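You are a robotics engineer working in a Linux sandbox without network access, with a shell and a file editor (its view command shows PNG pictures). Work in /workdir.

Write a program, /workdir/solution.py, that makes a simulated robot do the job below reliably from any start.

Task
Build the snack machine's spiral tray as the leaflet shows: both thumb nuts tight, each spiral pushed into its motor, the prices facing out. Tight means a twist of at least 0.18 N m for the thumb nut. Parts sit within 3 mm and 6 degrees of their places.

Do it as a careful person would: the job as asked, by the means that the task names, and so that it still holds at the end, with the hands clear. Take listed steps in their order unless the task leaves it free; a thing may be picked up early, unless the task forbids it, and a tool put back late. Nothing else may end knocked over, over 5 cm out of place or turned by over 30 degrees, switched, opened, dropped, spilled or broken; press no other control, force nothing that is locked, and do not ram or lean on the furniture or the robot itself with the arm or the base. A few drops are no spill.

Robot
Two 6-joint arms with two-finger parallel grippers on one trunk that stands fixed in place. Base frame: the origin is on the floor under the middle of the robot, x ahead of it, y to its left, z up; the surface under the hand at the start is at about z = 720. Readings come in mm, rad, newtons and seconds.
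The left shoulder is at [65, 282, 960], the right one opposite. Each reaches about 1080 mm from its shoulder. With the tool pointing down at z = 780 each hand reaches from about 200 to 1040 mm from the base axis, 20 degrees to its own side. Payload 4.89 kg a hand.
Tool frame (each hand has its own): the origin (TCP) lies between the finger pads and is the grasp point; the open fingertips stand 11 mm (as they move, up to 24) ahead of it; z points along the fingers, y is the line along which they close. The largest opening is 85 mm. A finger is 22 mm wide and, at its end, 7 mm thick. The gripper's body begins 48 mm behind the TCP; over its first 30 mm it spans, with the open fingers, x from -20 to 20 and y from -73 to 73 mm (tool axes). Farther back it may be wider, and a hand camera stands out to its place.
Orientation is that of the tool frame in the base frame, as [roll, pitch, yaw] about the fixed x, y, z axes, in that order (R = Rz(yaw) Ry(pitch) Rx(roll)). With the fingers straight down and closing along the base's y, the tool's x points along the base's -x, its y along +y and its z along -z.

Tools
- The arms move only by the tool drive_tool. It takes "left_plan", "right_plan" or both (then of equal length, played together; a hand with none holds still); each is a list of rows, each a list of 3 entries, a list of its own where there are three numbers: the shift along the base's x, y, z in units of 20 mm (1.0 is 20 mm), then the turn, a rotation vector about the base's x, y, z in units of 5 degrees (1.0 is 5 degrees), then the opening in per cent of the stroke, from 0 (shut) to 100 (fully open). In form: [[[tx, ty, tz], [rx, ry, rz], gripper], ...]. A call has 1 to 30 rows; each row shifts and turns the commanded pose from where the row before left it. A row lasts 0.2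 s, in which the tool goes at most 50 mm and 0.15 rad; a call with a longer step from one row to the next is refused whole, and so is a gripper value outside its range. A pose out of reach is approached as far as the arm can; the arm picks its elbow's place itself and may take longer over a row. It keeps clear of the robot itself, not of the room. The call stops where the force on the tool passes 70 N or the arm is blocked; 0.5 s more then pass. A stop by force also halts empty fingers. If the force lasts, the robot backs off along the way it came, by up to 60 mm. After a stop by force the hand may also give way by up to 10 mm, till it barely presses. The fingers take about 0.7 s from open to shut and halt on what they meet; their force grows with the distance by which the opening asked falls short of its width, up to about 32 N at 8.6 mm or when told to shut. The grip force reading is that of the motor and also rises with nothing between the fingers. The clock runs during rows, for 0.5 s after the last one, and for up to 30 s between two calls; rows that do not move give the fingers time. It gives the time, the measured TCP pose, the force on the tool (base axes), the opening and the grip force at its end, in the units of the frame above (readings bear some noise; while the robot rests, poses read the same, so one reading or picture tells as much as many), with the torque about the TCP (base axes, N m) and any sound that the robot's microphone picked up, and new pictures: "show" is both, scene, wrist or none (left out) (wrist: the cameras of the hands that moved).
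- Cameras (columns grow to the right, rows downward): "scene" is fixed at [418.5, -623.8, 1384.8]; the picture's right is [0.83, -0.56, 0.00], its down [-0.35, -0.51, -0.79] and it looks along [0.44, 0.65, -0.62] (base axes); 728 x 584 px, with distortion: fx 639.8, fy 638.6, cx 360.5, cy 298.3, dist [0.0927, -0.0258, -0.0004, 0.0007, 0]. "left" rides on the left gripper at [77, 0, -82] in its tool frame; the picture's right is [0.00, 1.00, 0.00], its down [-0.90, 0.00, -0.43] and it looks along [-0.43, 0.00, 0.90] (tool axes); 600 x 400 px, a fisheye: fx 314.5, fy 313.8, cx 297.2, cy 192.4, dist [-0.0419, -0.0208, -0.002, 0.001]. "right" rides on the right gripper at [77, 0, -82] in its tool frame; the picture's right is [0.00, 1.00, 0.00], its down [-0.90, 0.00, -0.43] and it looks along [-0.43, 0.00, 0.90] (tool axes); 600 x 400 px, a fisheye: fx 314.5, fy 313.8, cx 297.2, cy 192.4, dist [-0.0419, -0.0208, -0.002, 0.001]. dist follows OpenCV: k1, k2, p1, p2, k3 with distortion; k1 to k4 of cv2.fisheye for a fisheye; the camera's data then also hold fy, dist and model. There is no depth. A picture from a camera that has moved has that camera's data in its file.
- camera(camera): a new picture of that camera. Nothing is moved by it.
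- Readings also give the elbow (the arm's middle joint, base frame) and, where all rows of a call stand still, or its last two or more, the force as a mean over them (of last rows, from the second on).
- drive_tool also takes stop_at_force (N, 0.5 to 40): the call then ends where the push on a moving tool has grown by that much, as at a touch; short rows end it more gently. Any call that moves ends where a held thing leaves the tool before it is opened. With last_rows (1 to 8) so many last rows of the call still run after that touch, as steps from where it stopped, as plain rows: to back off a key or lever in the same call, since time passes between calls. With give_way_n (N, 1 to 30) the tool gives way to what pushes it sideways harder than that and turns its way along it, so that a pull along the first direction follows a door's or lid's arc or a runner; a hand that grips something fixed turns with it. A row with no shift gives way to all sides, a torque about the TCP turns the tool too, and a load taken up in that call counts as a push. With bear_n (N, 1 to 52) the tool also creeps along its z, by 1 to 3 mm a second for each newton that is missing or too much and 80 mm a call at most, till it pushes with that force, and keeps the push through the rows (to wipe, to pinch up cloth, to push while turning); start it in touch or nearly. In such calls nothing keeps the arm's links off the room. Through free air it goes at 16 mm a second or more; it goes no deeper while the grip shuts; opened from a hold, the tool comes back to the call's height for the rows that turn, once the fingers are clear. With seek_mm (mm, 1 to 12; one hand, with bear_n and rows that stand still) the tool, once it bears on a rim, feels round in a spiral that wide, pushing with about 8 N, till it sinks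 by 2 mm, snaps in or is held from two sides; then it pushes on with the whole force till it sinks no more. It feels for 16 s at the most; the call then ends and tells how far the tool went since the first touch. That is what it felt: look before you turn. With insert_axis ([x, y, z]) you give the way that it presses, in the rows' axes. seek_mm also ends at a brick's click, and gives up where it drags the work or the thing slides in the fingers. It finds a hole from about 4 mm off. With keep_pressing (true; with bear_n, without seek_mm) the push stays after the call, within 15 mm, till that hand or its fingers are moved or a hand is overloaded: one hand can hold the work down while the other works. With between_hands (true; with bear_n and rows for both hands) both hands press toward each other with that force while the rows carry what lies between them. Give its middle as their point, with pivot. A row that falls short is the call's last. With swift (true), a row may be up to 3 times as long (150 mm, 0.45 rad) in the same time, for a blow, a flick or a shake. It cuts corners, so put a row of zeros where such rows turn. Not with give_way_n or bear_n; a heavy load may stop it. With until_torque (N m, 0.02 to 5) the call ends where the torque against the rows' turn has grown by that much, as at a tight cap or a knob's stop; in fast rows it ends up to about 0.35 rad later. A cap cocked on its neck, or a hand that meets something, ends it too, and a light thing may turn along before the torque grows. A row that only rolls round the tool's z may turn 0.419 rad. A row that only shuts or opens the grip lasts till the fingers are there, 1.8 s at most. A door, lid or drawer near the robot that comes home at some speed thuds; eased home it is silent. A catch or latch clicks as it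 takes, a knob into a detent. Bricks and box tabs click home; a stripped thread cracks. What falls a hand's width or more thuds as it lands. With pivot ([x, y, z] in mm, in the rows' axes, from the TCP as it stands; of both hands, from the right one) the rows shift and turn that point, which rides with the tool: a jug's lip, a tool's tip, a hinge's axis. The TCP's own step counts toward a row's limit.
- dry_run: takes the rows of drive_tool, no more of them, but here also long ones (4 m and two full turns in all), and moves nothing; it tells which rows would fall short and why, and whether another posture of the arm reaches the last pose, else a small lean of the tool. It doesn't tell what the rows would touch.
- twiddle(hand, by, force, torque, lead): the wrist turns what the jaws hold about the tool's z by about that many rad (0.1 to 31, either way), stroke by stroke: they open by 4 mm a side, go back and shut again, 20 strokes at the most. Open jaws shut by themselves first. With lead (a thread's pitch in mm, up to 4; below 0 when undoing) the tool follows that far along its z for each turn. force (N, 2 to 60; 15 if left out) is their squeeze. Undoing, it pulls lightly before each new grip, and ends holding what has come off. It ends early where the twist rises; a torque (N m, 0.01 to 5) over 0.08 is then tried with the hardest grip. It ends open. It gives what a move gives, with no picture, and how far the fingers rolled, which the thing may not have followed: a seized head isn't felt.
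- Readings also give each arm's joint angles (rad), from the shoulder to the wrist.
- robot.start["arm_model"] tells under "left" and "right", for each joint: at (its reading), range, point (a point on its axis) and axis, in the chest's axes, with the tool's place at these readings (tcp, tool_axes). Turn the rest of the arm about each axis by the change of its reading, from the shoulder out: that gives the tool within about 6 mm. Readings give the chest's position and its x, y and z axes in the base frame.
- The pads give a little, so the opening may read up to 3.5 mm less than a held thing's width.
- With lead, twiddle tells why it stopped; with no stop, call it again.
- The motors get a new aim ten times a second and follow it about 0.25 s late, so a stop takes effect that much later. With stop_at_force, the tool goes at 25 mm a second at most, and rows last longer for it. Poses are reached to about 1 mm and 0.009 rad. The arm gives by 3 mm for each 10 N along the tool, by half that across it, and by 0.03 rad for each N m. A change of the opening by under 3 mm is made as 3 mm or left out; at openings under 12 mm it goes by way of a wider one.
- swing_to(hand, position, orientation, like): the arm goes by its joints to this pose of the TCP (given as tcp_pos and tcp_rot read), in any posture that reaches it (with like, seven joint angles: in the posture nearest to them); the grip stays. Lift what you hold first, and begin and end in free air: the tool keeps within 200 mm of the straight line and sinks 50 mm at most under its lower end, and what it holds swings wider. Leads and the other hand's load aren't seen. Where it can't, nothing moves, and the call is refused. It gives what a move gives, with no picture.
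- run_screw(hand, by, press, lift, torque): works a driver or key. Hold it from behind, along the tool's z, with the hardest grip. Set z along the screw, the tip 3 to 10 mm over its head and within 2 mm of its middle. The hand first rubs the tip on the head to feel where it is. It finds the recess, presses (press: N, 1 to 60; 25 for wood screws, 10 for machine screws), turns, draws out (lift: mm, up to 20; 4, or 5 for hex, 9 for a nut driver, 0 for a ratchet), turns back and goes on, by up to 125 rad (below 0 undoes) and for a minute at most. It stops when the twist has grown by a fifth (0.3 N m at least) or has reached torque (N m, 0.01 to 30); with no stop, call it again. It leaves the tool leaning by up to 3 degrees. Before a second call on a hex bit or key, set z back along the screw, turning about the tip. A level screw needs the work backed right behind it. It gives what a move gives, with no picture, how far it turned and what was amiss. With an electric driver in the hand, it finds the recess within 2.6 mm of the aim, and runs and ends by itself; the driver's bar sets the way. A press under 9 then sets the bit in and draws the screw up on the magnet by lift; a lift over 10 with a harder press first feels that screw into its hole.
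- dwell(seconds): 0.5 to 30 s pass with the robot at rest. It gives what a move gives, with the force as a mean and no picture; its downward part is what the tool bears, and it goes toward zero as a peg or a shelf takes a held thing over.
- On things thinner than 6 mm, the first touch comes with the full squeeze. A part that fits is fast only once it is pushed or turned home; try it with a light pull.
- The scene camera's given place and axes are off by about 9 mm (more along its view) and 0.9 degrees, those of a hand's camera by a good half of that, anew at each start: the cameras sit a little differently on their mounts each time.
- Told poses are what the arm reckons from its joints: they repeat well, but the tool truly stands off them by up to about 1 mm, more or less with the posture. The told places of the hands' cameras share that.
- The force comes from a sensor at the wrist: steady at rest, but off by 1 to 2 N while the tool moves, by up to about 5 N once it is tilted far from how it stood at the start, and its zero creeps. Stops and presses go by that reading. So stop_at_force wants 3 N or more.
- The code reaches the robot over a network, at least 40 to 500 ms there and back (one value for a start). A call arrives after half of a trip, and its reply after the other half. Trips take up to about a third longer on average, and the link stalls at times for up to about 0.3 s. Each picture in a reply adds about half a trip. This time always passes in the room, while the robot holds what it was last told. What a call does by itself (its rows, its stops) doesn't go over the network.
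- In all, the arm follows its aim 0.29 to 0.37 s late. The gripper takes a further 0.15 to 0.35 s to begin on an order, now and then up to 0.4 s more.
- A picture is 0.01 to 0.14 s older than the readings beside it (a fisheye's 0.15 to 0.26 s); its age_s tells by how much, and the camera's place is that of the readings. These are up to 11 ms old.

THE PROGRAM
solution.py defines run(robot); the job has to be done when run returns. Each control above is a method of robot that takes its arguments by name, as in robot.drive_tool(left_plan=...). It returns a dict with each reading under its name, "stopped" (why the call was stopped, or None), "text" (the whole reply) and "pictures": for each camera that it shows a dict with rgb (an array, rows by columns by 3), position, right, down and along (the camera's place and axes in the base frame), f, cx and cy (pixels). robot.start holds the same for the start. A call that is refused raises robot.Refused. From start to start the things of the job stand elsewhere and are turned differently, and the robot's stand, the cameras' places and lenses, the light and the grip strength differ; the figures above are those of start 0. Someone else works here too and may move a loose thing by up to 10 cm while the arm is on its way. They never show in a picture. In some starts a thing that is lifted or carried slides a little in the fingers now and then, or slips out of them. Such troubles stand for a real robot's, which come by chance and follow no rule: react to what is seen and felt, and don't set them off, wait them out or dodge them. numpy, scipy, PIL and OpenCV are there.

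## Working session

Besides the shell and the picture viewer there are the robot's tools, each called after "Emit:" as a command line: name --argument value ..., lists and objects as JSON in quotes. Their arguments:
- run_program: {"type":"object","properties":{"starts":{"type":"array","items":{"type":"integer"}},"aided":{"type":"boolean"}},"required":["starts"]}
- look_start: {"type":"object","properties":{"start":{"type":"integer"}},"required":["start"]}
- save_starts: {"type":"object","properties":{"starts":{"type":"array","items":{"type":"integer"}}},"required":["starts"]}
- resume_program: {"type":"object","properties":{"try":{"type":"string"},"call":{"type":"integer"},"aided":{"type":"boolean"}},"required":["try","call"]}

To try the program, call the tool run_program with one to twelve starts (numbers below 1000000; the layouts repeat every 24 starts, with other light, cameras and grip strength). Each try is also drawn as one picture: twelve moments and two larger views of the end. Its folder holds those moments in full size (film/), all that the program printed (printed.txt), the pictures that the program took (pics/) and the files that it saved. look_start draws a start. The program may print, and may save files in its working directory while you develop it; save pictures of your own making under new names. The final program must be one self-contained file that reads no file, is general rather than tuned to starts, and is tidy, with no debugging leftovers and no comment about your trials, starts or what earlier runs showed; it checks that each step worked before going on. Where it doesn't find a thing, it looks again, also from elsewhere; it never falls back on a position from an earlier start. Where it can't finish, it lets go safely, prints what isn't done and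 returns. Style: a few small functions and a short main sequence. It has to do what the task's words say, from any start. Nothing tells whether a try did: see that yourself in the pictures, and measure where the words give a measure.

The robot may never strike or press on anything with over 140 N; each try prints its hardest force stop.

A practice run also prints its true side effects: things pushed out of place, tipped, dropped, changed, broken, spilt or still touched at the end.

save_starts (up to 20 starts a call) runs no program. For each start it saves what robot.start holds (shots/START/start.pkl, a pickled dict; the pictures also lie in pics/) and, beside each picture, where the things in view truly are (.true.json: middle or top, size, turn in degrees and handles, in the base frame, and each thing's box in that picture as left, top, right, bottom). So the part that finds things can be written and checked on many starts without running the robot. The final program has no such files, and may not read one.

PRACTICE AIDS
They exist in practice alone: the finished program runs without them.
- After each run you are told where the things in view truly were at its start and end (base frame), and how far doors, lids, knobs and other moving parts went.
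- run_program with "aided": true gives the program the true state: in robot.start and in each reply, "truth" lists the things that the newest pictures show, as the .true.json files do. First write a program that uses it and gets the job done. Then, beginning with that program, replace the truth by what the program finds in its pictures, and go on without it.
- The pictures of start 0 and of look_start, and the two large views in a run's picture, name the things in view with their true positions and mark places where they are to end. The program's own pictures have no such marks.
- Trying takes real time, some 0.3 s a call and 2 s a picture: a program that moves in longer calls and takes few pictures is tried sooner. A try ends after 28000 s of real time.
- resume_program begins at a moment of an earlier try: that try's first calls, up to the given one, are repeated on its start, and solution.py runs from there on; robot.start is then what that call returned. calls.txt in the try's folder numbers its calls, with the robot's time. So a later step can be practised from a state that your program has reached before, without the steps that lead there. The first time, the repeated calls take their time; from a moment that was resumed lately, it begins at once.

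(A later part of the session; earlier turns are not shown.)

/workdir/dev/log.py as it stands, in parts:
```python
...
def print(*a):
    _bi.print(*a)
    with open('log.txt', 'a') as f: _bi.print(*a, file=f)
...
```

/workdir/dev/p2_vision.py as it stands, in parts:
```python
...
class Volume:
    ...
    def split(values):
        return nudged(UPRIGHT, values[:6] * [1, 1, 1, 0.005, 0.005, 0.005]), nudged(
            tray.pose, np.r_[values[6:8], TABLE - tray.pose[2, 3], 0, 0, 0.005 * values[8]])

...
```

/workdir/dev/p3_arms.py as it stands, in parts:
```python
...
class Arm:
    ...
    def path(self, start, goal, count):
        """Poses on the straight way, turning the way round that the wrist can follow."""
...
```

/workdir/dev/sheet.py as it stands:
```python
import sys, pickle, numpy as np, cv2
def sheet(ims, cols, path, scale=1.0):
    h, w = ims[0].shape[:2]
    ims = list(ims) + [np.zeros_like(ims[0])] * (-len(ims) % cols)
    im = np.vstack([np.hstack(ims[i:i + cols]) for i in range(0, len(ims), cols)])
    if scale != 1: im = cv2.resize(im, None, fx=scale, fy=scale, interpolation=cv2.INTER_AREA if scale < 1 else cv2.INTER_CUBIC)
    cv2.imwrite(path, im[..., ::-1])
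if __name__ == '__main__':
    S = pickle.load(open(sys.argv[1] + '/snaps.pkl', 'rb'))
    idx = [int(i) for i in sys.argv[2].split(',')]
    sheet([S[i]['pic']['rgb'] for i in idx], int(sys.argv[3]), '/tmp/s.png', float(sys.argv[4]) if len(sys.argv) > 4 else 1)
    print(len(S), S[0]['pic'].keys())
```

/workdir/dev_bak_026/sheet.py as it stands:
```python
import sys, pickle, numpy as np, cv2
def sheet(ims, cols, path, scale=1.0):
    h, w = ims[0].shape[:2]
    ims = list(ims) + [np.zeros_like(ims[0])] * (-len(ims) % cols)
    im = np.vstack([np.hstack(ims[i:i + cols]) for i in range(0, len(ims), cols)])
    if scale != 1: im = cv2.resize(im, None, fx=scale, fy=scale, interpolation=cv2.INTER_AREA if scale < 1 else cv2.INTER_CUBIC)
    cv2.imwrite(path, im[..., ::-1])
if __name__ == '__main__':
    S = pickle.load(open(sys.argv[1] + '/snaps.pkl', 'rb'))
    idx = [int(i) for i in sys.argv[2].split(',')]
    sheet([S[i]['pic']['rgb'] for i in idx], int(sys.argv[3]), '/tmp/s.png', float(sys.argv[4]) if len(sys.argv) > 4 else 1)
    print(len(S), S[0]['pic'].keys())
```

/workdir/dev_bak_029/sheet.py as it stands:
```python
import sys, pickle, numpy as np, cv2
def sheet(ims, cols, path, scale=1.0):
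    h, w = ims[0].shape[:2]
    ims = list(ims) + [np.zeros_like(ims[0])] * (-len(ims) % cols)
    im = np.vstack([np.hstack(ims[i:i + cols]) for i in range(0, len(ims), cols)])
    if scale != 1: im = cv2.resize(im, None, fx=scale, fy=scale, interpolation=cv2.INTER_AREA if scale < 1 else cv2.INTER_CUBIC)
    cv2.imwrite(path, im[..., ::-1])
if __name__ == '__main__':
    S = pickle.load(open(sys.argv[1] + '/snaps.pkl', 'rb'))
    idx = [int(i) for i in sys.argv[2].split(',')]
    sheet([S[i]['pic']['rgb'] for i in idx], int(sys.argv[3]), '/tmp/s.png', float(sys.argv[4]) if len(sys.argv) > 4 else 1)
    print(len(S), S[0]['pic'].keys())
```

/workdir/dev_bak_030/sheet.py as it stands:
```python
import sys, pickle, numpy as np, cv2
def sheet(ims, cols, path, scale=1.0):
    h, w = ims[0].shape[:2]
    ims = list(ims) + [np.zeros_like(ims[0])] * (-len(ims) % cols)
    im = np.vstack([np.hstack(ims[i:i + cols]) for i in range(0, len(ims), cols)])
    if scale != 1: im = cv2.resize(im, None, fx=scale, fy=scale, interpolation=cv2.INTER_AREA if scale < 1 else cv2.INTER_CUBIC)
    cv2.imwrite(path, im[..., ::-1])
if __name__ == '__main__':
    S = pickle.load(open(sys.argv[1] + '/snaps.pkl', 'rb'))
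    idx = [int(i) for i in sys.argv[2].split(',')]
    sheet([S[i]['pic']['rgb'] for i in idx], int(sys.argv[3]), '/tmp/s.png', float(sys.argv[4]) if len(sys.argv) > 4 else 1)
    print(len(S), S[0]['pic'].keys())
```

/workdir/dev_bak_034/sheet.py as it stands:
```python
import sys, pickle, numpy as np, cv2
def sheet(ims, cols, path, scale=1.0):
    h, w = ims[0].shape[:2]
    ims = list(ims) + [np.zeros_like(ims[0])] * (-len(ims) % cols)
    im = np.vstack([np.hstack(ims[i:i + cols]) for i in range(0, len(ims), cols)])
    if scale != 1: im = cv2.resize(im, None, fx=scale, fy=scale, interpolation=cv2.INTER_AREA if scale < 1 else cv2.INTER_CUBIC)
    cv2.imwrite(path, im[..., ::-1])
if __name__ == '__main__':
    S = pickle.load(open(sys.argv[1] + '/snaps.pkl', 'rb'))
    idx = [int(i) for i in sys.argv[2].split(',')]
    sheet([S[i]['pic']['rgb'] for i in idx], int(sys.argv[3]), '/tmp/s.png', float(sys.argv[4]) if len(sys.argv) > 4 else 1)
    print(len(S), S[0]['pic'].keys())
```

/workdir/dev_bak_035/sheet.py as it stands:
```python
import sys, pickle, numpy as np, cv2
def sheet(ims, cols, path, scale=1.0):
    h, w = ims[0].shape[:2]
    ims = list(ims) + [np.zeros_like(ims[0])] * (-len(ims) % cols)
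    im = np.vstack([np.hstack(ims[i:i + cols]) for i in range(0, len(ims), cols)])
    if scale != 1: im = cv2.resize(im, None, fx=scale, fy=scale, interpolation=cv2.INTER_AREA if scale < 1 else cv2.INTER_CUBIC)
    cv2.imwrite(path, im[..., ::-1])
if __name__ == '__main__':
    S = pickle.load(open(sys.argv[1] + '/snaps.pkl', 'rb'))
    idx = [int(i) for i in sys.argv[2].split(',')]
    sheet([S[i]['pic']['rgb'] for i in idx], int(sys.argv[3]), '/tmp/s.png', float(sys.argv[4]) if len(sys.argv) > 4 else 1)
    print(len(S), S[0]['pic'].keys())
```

Emit:
run_program --starts '[166,165,168,170,177,181,183,185,186,187,190]'

```text
start 166: the program ran to its end; ended at 2559 s after 827 calls; force stops 0; side effects: none; picture: runs/036_start166/film.png
truly, at the start (base frame, mm): spiral tray middle [892.0, 191.0, 763.0], turned -92.0 degrees; spiral motor middle [959.0, -277.0, 748.0], turned -103.0 degrees; spiral motor middle [691.0, -242.0, 748.0], turned 2.0 degrees; spiral motor middle [785.0, -83.0, 748.0], turned 91.0 degrees; spiral motor middle [847.0, -13.0, 748.0], turned -158.0 degrees; clamp bar middle [715.0, 148.0, 726.0], turned -91.0 degrees; wire spiral middle [721.0, 476.0, 750.0], turned -180.0 degrees; wire spiral middle [801.0, 476.0, 750.0], turned -180.0 degrees; wire spiral middle [881.0, 476.0, 750.0], turned -180.0 degrees; wire spiral middle [1109.0, 429.0, 744.0], turned 73.0 degrees; lane divider middle [659.0, -100.0, 754.0], turned 2.0 degrees; lane divider middle [694.0, -99.0, 754.0], turned 2.0 degrees; lane divider middle [729.0, -98.0, 754.0], turned 2.0 degrees; blue price tag middle [946.0, -59.0, 744.0], turned -112.0 degrees; purple price tag middle [950.0, -158.0, 744.0], turned -112.0 degrees; orange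 price tag middle [913.0, -143.0, 744.0], turned -112.0 degrees
truly, at the end (base frame, mm): spiral tray middle [697.0, 191.0, 763.0], turned -91.0 degrees; spiral motor middle [788.0, 77.0, 754.0], turned -92.0 degrees; spiral motor middle [791.0, 151.0, 754.0], turned -92.0 degrees; spiral motor middle [792.0, 226.0, 754.0], turned -91.0 degrees; spiral motor middle [794.0, 301.0, 754.0], turned -91.0 degrees; clamp bar middle [792.0, 189.0, 788.0], turned -91.0 degrees; wire spiral middle [707.0, 303.0, 750.0], turned -91.0 degrees; wire spiral middle [705.0, 228.0, 750.0], turned -91.0 degrees; wire spiral middle [703.0, 153.0, 750.0], turned -91.0 degrees; wire spiral middle [702.0, 79.0, 750.0], turned -91.0 degrees; lane divider middle [682.0, 116.0, 752.0], turned 89.0 degrees; lane divider middle [685.0, 191.0, 752.0], turned 88.0 degrees; lane divider middle [686.0, 266.0, 752.0], turned 88.0 degrees; blue price tag middle [591.0, 306.0, 742.0], turned -91.0 degrees; purple price tag middle [589.0, 231.0, 742.0], turned -92.0 degrees; orange price tag middle [587.0, 156.0, 742.0], turned -91.0 degrees
Trouble: the left arm did not arrive (stopped in row 4 (left hand): the held thing left the tool; the commanded pose is now the measured one).
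Trouble: the left arm did not arrive (None).
The tray is built.

start 165: the program ran to its end; ended at 1853 s after 708 calls; force stops 0; side effects: none; picture: runs/036_start165/film.png
truly, at the start (base frame, mm): spiral tray middle [780.0, 174.0, 763.0], turned -85.0 degrees; spiral motor middle [943.0, -124.0, 748.0], turned -86.0 degrees; spiral motor middle [775.0, -51.0, 748.0], turned -4.0 degrees; spiral motor middle [740.0, -155.0, 748.0], turned 42.0 degrees; spiral motor middle [995.0, -223.0, 748.0], turned -26.0 degrees; clamp bar middle [599.0, 165.0, 726.0], turned -80.0 degrees; wire spiral middle [636.0, 523.0, 750.0], turned 179.0 degrees; wire spiral middle [716.0, 521.0, 750.0], turned 179.0 degrees; wire spiral middle [796.0, 519.0, 750.0], turned 179.0 degrees; wire spiral middle [876.0, 517.0, 750.0], turned 179.0 degrees; lane divider middle [587.0, -124.0, 754.0], turned -7.0 degrees; lane divider middle [621.0, -128.0, 754.0], turned -7.0 degrees; lane divider middle [656.0, -133.0, 754.0], turned -7.0 degrees; blue price tag middle [843.0, -44.0, 744.0], turned -94.0 degrees; purple price tag middle [877.0, -136.0, 744.0], turned -94.0 degrees; orange price tag middle [837.0, -133.0, 744.0], turned -94.0 degrees
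truly, at the end (base frame, mm): spiral tray middle [706.0, 174.0, 763.0], turned -86.0 degrees; spiral motor middle [797.0, 219.0, 754.0], turned -86.0 degrees; spiral motor middle [792.0, 294.0, 754.0], turned -86.0 degrees; spiral motor middle [803.0, 144.0, 754.0], turned -87.0 degrees; spiral motor middle [808.0, 69.0, 754.0], turned -86.0 degrees; clamp bar middle [800.0, 181.0, 788.0], turned -86.0 degrees; wire spiral middle [710.0, 212.0, 750.0], turned -85.0 degrees; wire spiral middle [705.0, 287.0, 750.0], turned -85.0 degrees; wire spiral middle [715.0, 138.0, 750.0], turned -85.0 degrees; wire spiral middle [722.0, 62.0, 750.0], turned -86.0 degrees; lane divider middle [699.0, 99.0, 752.0], turned 94.0 degrees; lane divider middle [688.0, 248.0, 752.0], turned 94.0 degrees; lane divider middle [694.0, 173.0, 752.0], turned 94.0 degrees; blue price tag middle [590.0, 278.0, 742.0], turned -86.0 degrees; purple price tag middle [594.0, 204.0, 742.0], turned -85.0 degrees; orange price tag middle [600.0, 129.0, 742.0], turned -85.0 degrees
The tray is built.

start 168: the program ran to its end; ended at 2527 s after 858 calls; force stops 0; side effects: none; picture: runs/036_start168/film.png
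truly, at the start (base frame, mm): spiral tray middle [815.0, 136.0, 763.0], turned -89.0 degrees; spiral motor middle [745.0, -340.0, 748.0], turned 26.0 degrees; spiral motor middle [600.0, -231.0, 748.0], turned 113.0 degrees; spiral motor middle [880.0, -304.0, 748.0], turned -36.0 degrees; spiral motor middle [999.0, -281.0, 748.0], turned -140.0 degrees; clamp bar middle [604.0, 184.0, 726.0], turned -72.0 degrees; wire spiral middle [627.0, 492.0, 750.0], turned 173.0 degrees; wire spiral middle [706.0, 483.0, 750.0], turned 173.0 degrees; wire spiral middle [786.0, 474.0, 750.0], turned 173.0 degrees; wire spiral middle [865.0, 465.0, 750.0], turned 173.0 degrees; lane divider middle [710.0, -158.0, 754.0], turned 15.0 degrees; lane divider middle [744.0, -149.0, 754.0], turned 15.0 degrees; lane divider middle [778.0, -141.0, 754.0], turned 15.0 degrees; blue price tag middle [843.0, -103.0, 744.0], turned -86.0 degrees; purple price tag middle [889.0, -191.0, 744.0], turned -86.0 degrees; orange price tag middle [849.0, -193.0, 744.0], turned -86.0 degrees
truly, at the end (base frame, mm): spiral tray middle [696.0, 136.0, 763.0], turned -89.0 degrees; spiral motor middle [794.0, 25.0, 754.0], turned -89.0 degrees; spiral motor middle [788.0, 251.0, 754.0], turned -89.0 degrees; spiral motor middle [789.0, 175.0, 754.0], turned -88.0 degrees; spiral motor middle [792.0, 101.0, 754.0], turned -89.0 degrees; clamp bar middle [790.0, 139.0, 788.0], turned -89.0 degrees; wire spiral middle [636.0, 185.0, 755.0], turned -65.0 degrees; wire spiral middle [700.0, 256.0, 751.0], turned -94.0 degrees; wire spiral middle [689.0, 174.0, 751.0], turned -85.0 degrees; wire spiral middle [865.0, 465.0, 750.0], turned 173.0 degrees; lane divider middle [710.0, -158.0, 754.0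], turned 15.0 degrees; lane divider middle [744.0, -149.0, 754.0], turned 15.0 degrees; lane divider middle [778.0, -141.0, 754.0], turned 15.0 degrees; blue price tag middle [843.0, -103.0, 744.0], turned -86.0 degrees; purple price tag middle [889.0, -191.0, 744.0], turned -86.0 degrees; orange price tag middle [849.0, -193.0, 744.0], turned -86.0 degrees
Trouble: the left arm did not arrive (stopped in row 14 (left hand): the held thing left the tool; the commanded pose is now the measured one).
Trouble: the spiral has been moved.
Trouble: the spiral is not where it was.
Trouble: the spiral is not where it was.
Trouble: the jaws missed the spiral.
Trouble: the jaws missed the spiral.
Trouble: the jaws missed the spiral.
Not done: the same step failed again and again. Still to fit: spiral, spiral, divider, divider, divider, blue tag, purple tag, orange tag, green tag

start 170: the program ran to its end; ended at 1975 s after 756 calls; force stops 0; side effects: none; picture: runs/036_start170/film.png
truly, at the start (base frame, mm): spiral tray middle [831.0, 120.0, 763.0], turned -97.0 degrees; spiral motor middle [805.0, -101.0, 748.0], turned 78.0 degrees; spiral motor middle [938.0, -305.0, 748.0], turned 137.0 degrees; spiral motor middle [844.0, -325.0, 748.0], turned -98.0 degrees; spiral motor middle [1065.0, -158.0, 748.0], turned 133.0 degrees; clamp bar middle [651.0, 88.0, 726.0], turned -86.0 degrees; wire spiral middle [685.0, 435.0, 750.0], turned -160.0 degrees; wire spiral middle [760.0, 462.0, 750.0], turned -160.0 degrees; wire spiral middle [836.0, 490.0, 750.0], turned -160.0 degrees; wire spiral middle [911.0, 517.0, 750.0], turned -160.0 degrees; lane divider middle [636.0, -169.0, 754.0], turned -15.0 degrees; lane divider middle [670.0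, -178.0, 754.0], turned -15.0 degrees; lane divider middle [704.0, -187.0, 754.0], turned -15.0 degrees; blue price tag middle [892.0, -100.0, 744.0], turned -106.0 degrees; purple price tag middle [906.0, -197.0, 744.0], turned -106.0 degrees; orange price tag middle [867.0, -187.0, 744.0], turned -106.0 degrees
truly, at the end (base frame, mm): spiral tray middle [709.0, 121.0, 763.0], turned -96.0 degrees; spiral motor middle [815.0, 223.0, 754.0], turned -97.0 degrees; spiral motor middle [790.0, -1.0, 754.0], turned -96.0 degrees; spiral motor middle [799.0, 74.0, 754.0], turned -96.0 degrees; spiral motor middle [807.0, 148.0, 754.0], turned -96.0 degrees; clamp bar middle [802.0, 111.0, 788.0], turned -97.0 degrees; wire spiral middle [729.0, 232.0, 750.0], turned -96.0 degrees; wire spiral middle [720.0, 159.0, 750.0], turned -97.0 degrees; wire spiral middle [712.0, 83.0, 750.0], turned -96.0 degrees; wire spiral middle [703.0, 8.0, 750.0], turned -96.0 degrees; lane divider middle [704.0, 197.0, 752.0], turned 84.0 degrees; lane divider middle [697.0, 123.0, 752.0], turned 83.0 degrees; lane divider middle [688.0, 48.0, 752.0], turned 84.0 degrees; blue price tag middle [613.0, 246.0, 742.0], turned -96.0 degrees; purple price tag middle [605.0, 171.0, 742.0], turned -96.0 degrees; orange price tag middle [596.0, 97.0, 742.0], turned -96.0 degrees
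Trouble: the bar has been moved.
The tray is built.

start 177: the program ran to its end; ended at 1870 s after 779 calls; force stops 0; side effects: none; picture: runs/036_start177/film.png
truly, at the start (base frame, mm): spiral tray middle [795.0, 230.0, 763.0], turned 97.0 degrees; spiral motor middle [897.0, -206.0, 748.0], turned -25.0 degrees; spiral motor middle [796.0, -253.0, 748.0], turned -69.0 degrees; spiral motor middle [730.0, -195.0, 748.0], turned 45.0 degrees; spiral motor middle [1042.0, -92.0, 748.0], turned -171.0 degrees; clamp bar middle [607.0, 169.0, 726.0], turned -84.0 degrees; wire spiral middle [641.0, 543.0, 750.0], turned 177.0 degrees; wire spiral middle [721.0, 539.0, 750.0], turned 177.0 degrees; wire spiral middle [801.0, 535.0, 750.0], turned 177.0 degrees; wire spiral middle [1065.0, 529.0, 744.0], turned 120.0 degrees; lane divider middle [586.0, -117.0, 754.0], turned 6.0 degrees; lane divider middle [621.0, -113.0, 754.0], turned 6.0 degrees; lane divider middle [656.0, -110.0, 754.0], turned 6.0 degrees; blue price tag middle [809.0, -1.0, 744.0], turned -75.0 degrees; purple price tag middle [871.0, -77.0, 744.0], turned -75.0 degrees; orange price tag middle [832.0, -87.0, 744.0], turned -75.0 degrees
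truly, at the end (base frame, mm): spiral tray middle [707.0, 229.0, 763.0], turned 96.0 degrees; spiral motor middle [617.0, 182.0, 754.0], turned 96.0 degrees; spiral motor middle [608.0, 255.0, 754.0], turned 96.0 degrees; spiral motor middle [600.0, 331.0, 754.0], turned 97.0 degrees; spiral motor middle [626.0, 106.0, 754.0], turned 96.0 degrees; clamp bar middle [612.0, 219.0, 788.0], turned -83.0 degrees; wire spiral middle [695.0, 264.0, 751.0], turned 96.0 degrees; wire spiral middle [686.0, 339.0, 751.0], turned 96.0 degrees; wire spiral middle [703.0, 191.0, 751.0], turned 97.0 degrees; wire spiral middle [711.0, 116.0, 751.0], turned 97.0 degrees; lane divider middle [727.0, 157.0, 752.0], turned 96.0 degrees; lane divider middle [719.0, 230.0, 752.0], turned 96.0 degrees; lane divider middle [710.0, 305.0, 752.0], turned 96.0 degrees; blue price tag middle [827.0, 129.0, 742.0], turned 96.0 degrees; purple price tag middle [819.0, 204.0, 742.0], turned 96.0 degrees; orange price tag middle [810.0, 278.0, 742.0], turned 97.0 degrees
The tray is built.

start 181: the program ran to its end; ended at 2168 s after 778 calls; force stops 0; side effects: none; picture: runs/036_start181/film.png
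truly, at the start (base frame, mm): spiral tray middle [845.0, 177.0, 763.0], turned -86.0 degrees; spiral motor middle [1035.0, -118.0, 748.0], turned -61.0 degrees; spiral motor middle [780.0, -176.0, 748.0], turned 135.0 degrees; spiral motor middle [818.0, -89.0, 748.0], turned 171.0 degrees; spiral motor middle [749.0, -257.0, 748.0], turned 102.0 degrees; clamp bar middle [633.0, 221.0, 726.0], turned -91.0 degrees; wire spiral middle [670.0, 512.0, 750.0], turned -175.0 degrees; wire spiral middle [750.0, 518.0, 750.0], turned -175.0 degrees; wire spiral middle [830.0, 524.0, 750.0], turned -175.0 degrees; wire spiral middle [1000.0, 532.0, 748.0], turned 120.0 degrees; lane divider middle [621.0, -121.0, 754.0], turned 2.0 degrees; lane divider middle [656.0, -120.0, 754.0], turned 2.0 degrees; lane divider middle [691.0, -119.0, 754.0], turned 2.0 degrees; blue price tag middle [909.0, -87.0, 744.0], turned -92.0 degrees; purple price tag middle [946.0, -179.0, 744.0], turned -92.0 degrees; orange price tag middle [907.0, -177.0, 744.0], turned -92.0 degrees
truly, at the end (base frame, mm): spiral tray middle [702.0, 204.0, 763.0], turned -88.0 degrees; spiral motor middle [798.0, 169.0, 754.0], turned -88.0 degrees; spiral motor middle [795.0, 245.0, 754.0], turned -88.0 degrees; spiral motor middle [792.0, 320.0, 754.0], turned -88.0 degrees; spiral motor middle [800.0, 94.0, 754.0], turned -88.0 degrees; clamp bar middle [795.0, 207.0, 788.0], turned -88.0 degrees; wire spiral middle [706.0, 315.0, 751.0], turned -87.0 degrees; wire spiral middle [709.0, 241.0, 750.0], turned -88.0 degrees; wire spiral middle [710.0, 166.0, 750.0], turned -88.0 degrees; wire spiral middle [713.0, 91.0, 750.0], turned -88.0 degrees; lane divider middle [691.0, 129.0, 752.0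], turned 92.0 degrees; lane divider middle [689.0, 203.0, 752.0], turned 92.0 degrees; lane divider middle [687.0, 278.0, 752.0], turned 92.0 degrees; blue price tag middle [590.0, 313.0, 742.0], turned -88.0 degrees; purple price tag middle [592.0, 238.0, 742.0], turned -88.0 degrees; orange price tag middle [594.0, 163.0, 742.0], turned -88.0 degrees
The tray is built.

start 183: the program ran to its end; ended at 1736 s after 704 calls; force stops 0; side effects: none; picture: runs/036_start183/film.png
truly, at the start (base frame, mm): spiral tray middle [804.0, 164.0, 763.0], turned -89.0 degrees; spiral motor middle [985.0, -146.0, 748.0], turned 133.0 degrees; spiral motor middle [749.0, -194.0, 748.0], turned 109.0 degrees; spiral motor middle [817.0, -152.0, 748.0], turned 145.0 degrees; spiral motor middle [824.0, -57.0, 748.0], turned -75.0 degrees; clamp bar middle [625.0, 128.0, 726.0], turned -87.0 degrees; wire spiral middle [670.0, 533.0, 750.0], turned 162.0 degrees; wire spiral middle [746.0, 509.0, 750.0], turned 162.0 degrees; wire spiral middle [823.0, 485.0, 750.0], turned 162.0 degrees; wire spiral middle [899.0, 461.0, 750.0], turned 162.0 degrees; lane divider middle [622.0, -103.0, 754.0], turned 0.0 degrees; lane divider middle [657.0, -104.0, 754.0], turned 0.0 degrees; lane divider middle [692.0, -104.0, 754.0], turned 0.0 degrees; blue price tag middle [886.0, -91.0, 744.0], turned -87.0 degrees; purple price tag middle [930.0, -179.0, 744.0], turned -87.0 degrees; orange price tag middle [890.0, -181.0, 744.0], turned -87.0 degrees
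truly, at the end (base frame, mm): spiral tray middle [695.0, 163.0, 763.0], turned -90.0 degrees; spiral motor middle [790.0, 51.0, 754.0], turned -89.0 degrees; spiral motor middle [790.0, 125.0, 754.0], turned -90.0 degrees; spiral motor middle [789.0, 200.0, 754.0], turned -90.0 degrees; spiral motor middle [789.0, 276.0, 754.0], turned -89.0 degrees; clamp bar middle [790.0, 163.0, 788.0], turned -89.0 degrees; wire spiral middle [704.0, 49.0, 750.0], turned -89.0 degrees; wire spiral middle [702.0, 274.0, 750.0], turned -89.0 degrees; wire spiral middle [703.0, 199.0, 750.0], turned -90.0 degrees; wire spiral middle [703.0, 124.0, 750.0], turned -89.0 degrees; lane divider middle [683.0, 87.0, 752.0], turned 90.0 degrees; lane divider middle [682.0, 162.0, 752.0], turned 90.0 degrees; lane divider middle [682.0, 238.0, 752.0], turned 91.0 degrees; blue price tag middle [585.0, 275.0, 742.0], turned -90.0 degrees; purple price tag middle [586.0, 199.0, 742.0], turned -89.0 degrees; orange price tag middle [587.0, 124.0, 742.0], turned -89.0 degrees
The tray is built.

start 185: the program ran to its end; ended at 2252 s after 901 calls; force stops 0; side effects: none; picture: runs/036_start185/film.png
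truly, at the start (base frame, mm): spiral tray middle [817.0, 182.0, 763.0], turned -89.0 degrees; spiral motor middle [1028.0, -210.0, 748.0], turned 168.0 degrees; spiral motor middle [786.0, -234.0, 748.0], turned 77.0 degrees; spiral motor middle [888.0, -279.0, 748.0], turned -86.0 degrees; spiral motor middle [802.0, -26.0, 748.0], turned 23.0 degrees; clamp bar middle [665.0, 232.0, 726.0], turned -91.0 degrees; wire spiral middle [681.0, 532.0, 750.0], turned 171.0 degrees; wire spiral middle [760.0, 519.0, 750.0], turned 171.0 degrees; wire spiral middle [839.0, 506.0, 750.0], turned 171.0 degrees; wire spiral middle [918.0, 494.0, 750.0], turned 171.0 degrees; lane divider middle [625.0, -139.0, 754.0], turned 10.0 degrees; lane divider middle [659.0, -133.0, 754.0], turned 10.0 degrees; lane divider middle [694.0, -127.0, 754.0], turned 10.0 degrees; blue price tag middle [905.0, -41.0, 744.0], turned -82.0 degrees; purple price tag middle [957.0, -124.0, 744.0], turned -82.0 degrees; orange price tag middle [918.0, -130.0, 744.0], turned -82.0 degrees
truly, at the end (base frame, mm): spiral tray middle [774.0, 182.0, 763.0], turned -89.0 degrees; spiral motor middle [868.0, 222.0, 754.0], turned -89.0 degrees; spiral motor middle [869.0, 146.0, 754.0], turned -89.0 degrees; spiral motor middle [870.0, 71.0, 754.0], turned -89.0 degrees; spiral motor middle [867.0, 296.0, 754.0], turned -89.0 degrees; clamp bar middle [867.0, 184.0, 788.0], turned -89.0 degrees; wire spiral middle [784.0, 69.0, 751.0], turned -89.0 degrees; wire spiral middle [781.0, 220.0, 750.0], turned -89.0 degrees; wire spiral middle [780.0, 294.0, 750.0], turned -89.0 degrees; wire spiral middle [783.0, 144.0, 750.0], turned -89.0 degrees; lane divider middle [763.0, 107.0, 752.0],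 turned 91.0 degrees; lane divider middle [761.0, 182.0, 752.0], turned 91.0 degrees; lane divider middle [760.0, 257.0, 752.0], turned 91.0 degrees; blue price tag middle [663.0, 293.0, 742.0], turned -89.0 degrees; purple price tag middle [664.0, 218.0, 742.0], turned -89.0 degrees; orange price tag middle [665.0, 143.0, 742.0], turned -89.0 degrees
Trouble: the right arm did not arrive (None).
Trouble: the left arm did not arrive (stopped in row 7 (left hand): the held thing left the tool; the commanded pose is now the measured one).
The tray is built.

start 186: the program ran to its end; ended at 2243 s after 830 calls; force stops 0; side effects: none; picture: runs/036_start186/film.png
truly, at the start (base frame, mm): spiral tray middle [834.0, 181.0, 763.0], turned 85.0 degrees; spiral motor middle [764.0, -93.0, 748.0], turned -61.0 degrees; spiral motor middle [698.0, -289.0, 748.0], turned -134.0 degrees; spiral motor middle [773.0, -284.0, 748.0], turned -45.0 degrees; spiral motor middle [936.0, -304.0, 748.0], turned -61.0 degrees; clamp bar middle [617.0, 182.0, 726.0], turned -89.0 degrees; wire spiral middle [656.0, 477.0, 750.0], turned -177.0 degrees; wire spiral middle [736.0, 482.0, 750.0], turned -177.0 degrees; wire spiral middle [816.0, 486.0, 750.0], turned -177.0 degrees; wire spiral middle [896.0, 491.0, 750.0], turned -177.0 degrees; lane divider middle [620.0, -121.0, 754.0], turned 3.0 degrees; lane divider middle [655.0, -119.0, 754.0], turned 3.0 degrees; lane divider middle [690.0, -117.0, 754.0], turned 3.0 degrees; blue price tag middle [900.0, -106.0, 744.0], turned -90.0 degrees; purple price tag middle [940.0, -196.0, 744.0], turned -90.0 degrees; orange price tag middle [900.0, -196.0, 744.0], turned -90.0 degrees
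truly, at the end (base frame, mm): spiral tray middle [701.0, 181.0, 763.0], turned 86.0 degrees; spiral motor middle [615.0, 300.0, 754.0], turned 86.0 degrees; spiral motor middle [610.0, 225.0, 754.0], turned 86.0 degrees; spiral motor middle [604.0, 151.0, 754.0], turned 85.0 degrees; spiral motor middle [598.0, 76.0, 754.0], turned 85.0 degrees; clamp bar middle [607.0, 188.0, 788.0], turned -94.0 degrees; wire spiral middle [696.0, 219.0, 750.0], turned 86.0 degrees; wire spiral middle [702.0, 294.0, 750.0], turned 86.0 degrees; wire spiral middle [690.0, 144.0, 751.0], turned 86.0 degrees; wire spiral middle [684.0, 70.0, 750.0], turned 86.0 degrees; lane divider middle [707.0, 105.0, 752.0], turned 85.0 degrees; lane divider middle [713.0, 179.0, 752.0], turned 86.0 degrees; lane divider middle [719.0, 255.0, 752.0], turned 86.0 degrees; blue price tag middle [801.0, 60.0, 742.0], turned 85.0 degrees; purple price tag middle [806.0, 135.0, 742.0], turned 86.0 degrees; orange price tag middle [812.0, 209.0, 742.0], turned 85.0 degrees
Trouble: the right arm did not arrive (stopped in row 5 (right hand): the held thing left the tool; the commanded pose is now the measured one).
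The tray is built.

start 187: the program ran to its end; ended at 2102 s after 876 calls; force stops 0; side effects: none; picture: runs/036_start187/film.png
truly, at the start (base frame, mm): spiral tray middle [846.0, 186.0, 763.0], turned 93.0 degrees; spiral motor middle [838.0, -139.0, 748.0], turned 131.0 degrees; spiral motor middle [840.0, -310.0, 748.0], turned -139.0 degrees; spiral motor middle [750.0, -266.0, 748.0], turned 87.0 degrees; spiral motor middle [748.0, -57.0, 748.0], turned -83.0 degrees; clamp bar middle [632.0, 180.0, 726.0], turned -73.0 degrees; wire spiral middle [675.0, 510.0, 750.0], turned -179.0 degrees; wire spiral middle [755.0, 511.0, 750.0], turned -179.0 degrees; wire spiral middle [835.0, 512.0, 750.0], turned -179.0 degrees; wire spiral middle [1017.0, 484.0, 748.0], turned 84.0 degrees; lane divider middle [617.0, -152.0, 754.0], turned 8.0 degrees; lane divider middle [651.0, -147.0, 754.0], turned 8.0 degrees; lane divider middle [686.0, -142.0, 754.0], turned 8.0 degrees; blue price tag middle [922.0, -53.0, 744.0], turned -88.0 degrees; purple price tag middle [965.0, -142.0, 744.0], turned -88.0 degrees; orange price tag middle [925.0, -143.0, 744.0], turned -88.0 degrees
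truly, at the end (base frame, mm): spiral tray middle [697.0, 185.0, 763.0], turned 93.0 degrees; spiral motor middle [601.0, 218.0, 754.0], turned 93.0 degrees; spiral motor middle [608.0, 68.0, 754.0], turned 93.0 degrees; spiral motor middle [604.0, 143.0, 754.0], turned 93.0 degrees; spiral motor middle [597.0, 292.0, 754.0], turned 93.0 degrees; clamp bar middle [602.0, 180.0, 788.0], turned -87.0 degrees; wire spiral middle [683.0, 299.0, 751.0], turned 94.0 degrees; wire spiral middle [687.0, 222.0, 750.0], turned 93.0 degrees; wire spiral middle [691.0, 148.0, 750.0], turned 93.0 degrees; wire spiral middle [695.0, 72.0, 750.0], turned 93.0 degrees; lane divider middle [712.0, 110.0, 752.0], turned 93.0 degrees; lane divider middle [709.0, 185.0, 752.0], turned 93.0 degrees; lane divider middle [705.0, 260.0, 752.0], turned 93.0 degrees; blue price tag middle [811.0, 78.0, 742.0], turned 93.0 degrees; purple price tag middle [806.0, 153.0, 742.0], turned 93.0 degrees; orange price tag middle [803.0, 227.0, 742.0], turned 93.0 degrees
The tray is built.

start 190: the program ran to its end; ended at 2329 s after 862 calls; force stops 0; side effects: none; picture: runs/036_start190/film.png
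truly, at the start (base frame, mm): spiral tray middle [892.0, 191.0, 763.0], turned -92.0 degrees; spiral motor middle [959.0, -277.0, 748.0], turned -103.0 degrees; spiral motor middle [691.0, -242.0, 748.0], turned 2.0 degrees; spiral motor middle [785.0, -83.0, 748.0], turned 91.0 degrees; spiral motor middle [847.0, -13.0, 748.0], turned -158.0 degrees; clamp bar middle [715.0, 148.0, 726.0], turned -91.0 degrees; wire spiral middle [721.0, 476.0, 750.0], turned -180.0 degrees; wire spiral middle [801.0, 476.0, 750.0], turned -180.0 degrees; wire spiral middle [881.0, 476.0, 750.0], turned -180.0 degrees; wire spiral middle [1109.0, 429.0, 744.0], turned 73.0 degrees; lane divider middle [659.0, -100.0, 754.0], turned 2.0 degrees; lane divider middle [694.0, -99.0, 754.0], turned 2.0 degrees; lane divider middle [729.0, -98.0, 754.0], turned 2.0 degrees; blue price tag middle [946.0, -59.0, 744.0], turned -112.0 degrees; purple price tag middle [950.0, -158.0, 744.0], turned -112.0 degrees; orange price tag middle [913.0, -143.0, 744.0], turned -112.0 degrees
truly, at the end (base frame, mm): spiral tray middle [697.0, 192.0, 763.0], turned -91.0 degrees; spiral motor middle [789.0, 78.0, 754.0], turned -91.0 degrees; spiral motor middle [791.0, 153.0, 754.0], turned -91.0 degrees; spiral motor middle [792.0, 228.0, 754.0], turned -91.0 degrees; spiral motor middle [793.0, 304.0, 754.0], turned -91.0 degrees; clamp bar middle [792.0, 191.0, 788.0], turned -91.0 degrees; wire spiral middle [706.0, 305.0, 751.0], turned -90.0 degrees; wire spiral middle [705.0, 229.0, 750.0], turned -91.0 degrees; wire spiral middle [704.0, 154.0, 750.0], turned -91.0 degrees; wire spiral middle [703.0, 80.0, 750.0], turned -91.0 degrees; lane divider middle [684.0, 192.0, 752.0],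 turned 89.0 degrees; lane divider middle [686.0, 268.0, 752.0], turned 89.0 degrees; lane divider middle [684.0, 118.0, 752.0], turned 89.0 degrees; blue price tag middle [591.0, 306.0, 742.0], turned -91.0 degrees; purple price tag middle [589.0, 231.0, 742.0], turned -91.0 degrees; orange price tag middle [588.0, 157.0, 742.0], turned -91.0 degrees
Trouble: the left arm did not arrive (stopped in row 5 (left hand): the held thing left the tool; the commanded pose is now the measured one).
Trouble: the jaws missed the spiral.
The tray is built.
```

```bash
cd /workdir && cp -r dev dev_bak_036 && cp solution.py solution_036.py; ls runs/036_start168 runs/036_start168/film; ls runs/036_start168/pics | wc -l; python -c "
from PIL import Image; print(Image.open('runs/036_start168/film.png').size)"
```

```text
runs/036_start168:
calls.txt
film
film.png
pics
printed.txt
solution.py

runs/036_start168/film:
00_0s.png
01_60s.png
02_152s.png
03_217s.png
04_313s.png
05_487s.png
06_743s.png
07_1220s.png
08_1439s.png
09_1749s.png
10_2194s.png
11_2527s.png
556
(1280, 1000)
```

View /workdir/runs/036_start168/film.png

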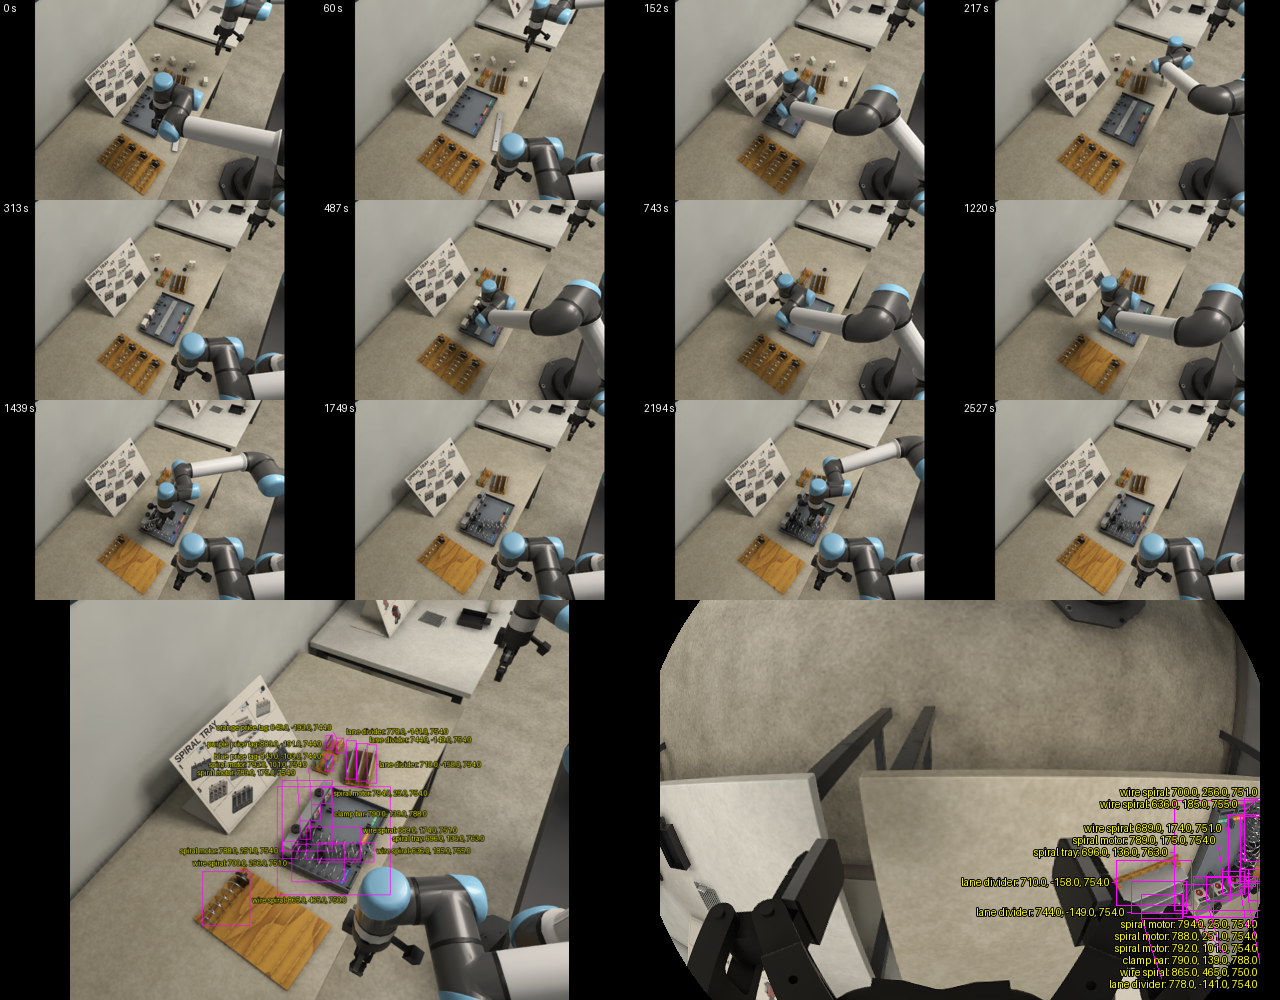

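```bash
cd /workdir && cat > /tmp/a.py <<'E'
import glob,os,cv2,sys
sys.path.insert(0,'dev')
from sheet import sheet
def pics(d): return sorted((f for f in glob.glob(d+'/pics/*.png') if 'scene' not in f),key=lambda f:int(os.path.basename(f).split('_')[0]))
ims=[]
for s in (165,166,170,177,181,183,185,186,187,190):
    P=pics('runs/036_start%d'%s)
    for f in (P[-4:] ):
        im=cv2.imread(f)[...,::-1].copy(); cv2.putText(im,str(s),(5,25),0,.8,(255,255,0),2); ims.append(im)
sheet([cv2.resize(i,(480,320),interpolation=cv2.INTER_AREA) for i in ims[:20]],4,'/tmp/s1.png')
sheet([cv2.resize(i,(480,320),interpolation=cv2.INTER_AREA) for i in ims[20:]],4,'/tmp/s2.png')
P=pics('runs/036_start168'); print(len(P))
import json
cam=[l for l in open('runs/036_start168/calls.txt') if 'camera' in l]
print(len(cam))
for i,l in enumerate(cam):
    t=float(l.split()[1])
    if 1130<t<1500: print(i+1,l.strip(),end=' | ')
E
python /tmp/a.py
```

```text
277
275
103 391 1132.2 s camera | 104 402 1149.7 s camera | 105 404 1154.0 s camera | 106 412 1170.4 s camera | 107 414 1173.1 s camera | 108 416 1176.5 s camera | 109 428 1194.0 s camera | 110 430 1198.6 s camera | 111 442 1219.9 s camera | 112 444 1222.5 s camera | 113 446 1226.0 s camera | 114 458 1243.9 s camera | 115 460 1248.5 s camera | 116 472 1269.5 s camera | 117 474 1272.2 s camera | 118 476 1276.9 s camera | 119 488 1293.9 s camera | 120 490 1298.5 s camera | 121 498 1315.3 s camera | 122 500 1318.0 s camera | 123 502 1322.7 s camera | 124 504 1325.3 s camera | 125 506 1332.6 s camera | 126 518 1351.5 s camera | 127 520 1353.5 s camera | 128 522 1356.2 s camera | 129 524 1358.4 s camera | 130 526 1360.8 s camera | 131 528 1363.0 s camera | 132 531 1370.2 s camera | 133 533 1372.6 s camera | 134 535 1374.8 s camera | 135 537 1376.9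 s camera | 136 539 1379.5 s camera | 137 541 1387.2 s camera | 138 544 1397.1 s camera | 139 546 1401.1 s camera | 140 548 1405.1 s camera | 141 550 1439.0 s camera | 142 553 1446.7 s camera | 143 555 1462.5 s camera | 144 559 1469.5 s camera | 145 561 1472.2 s camera | 146 563 1474.4 s camera | 147 565 1476.4 s camera | 148 567 1479.0 s camera | 149 570 1485.8 s camera | 150 572 1487.8 s camera | 151 574 1490.5 s camera | 152 576 1492.7 s camera | 153 578 1495.1 s camera | 154 580 1497.3 s camera | 
```

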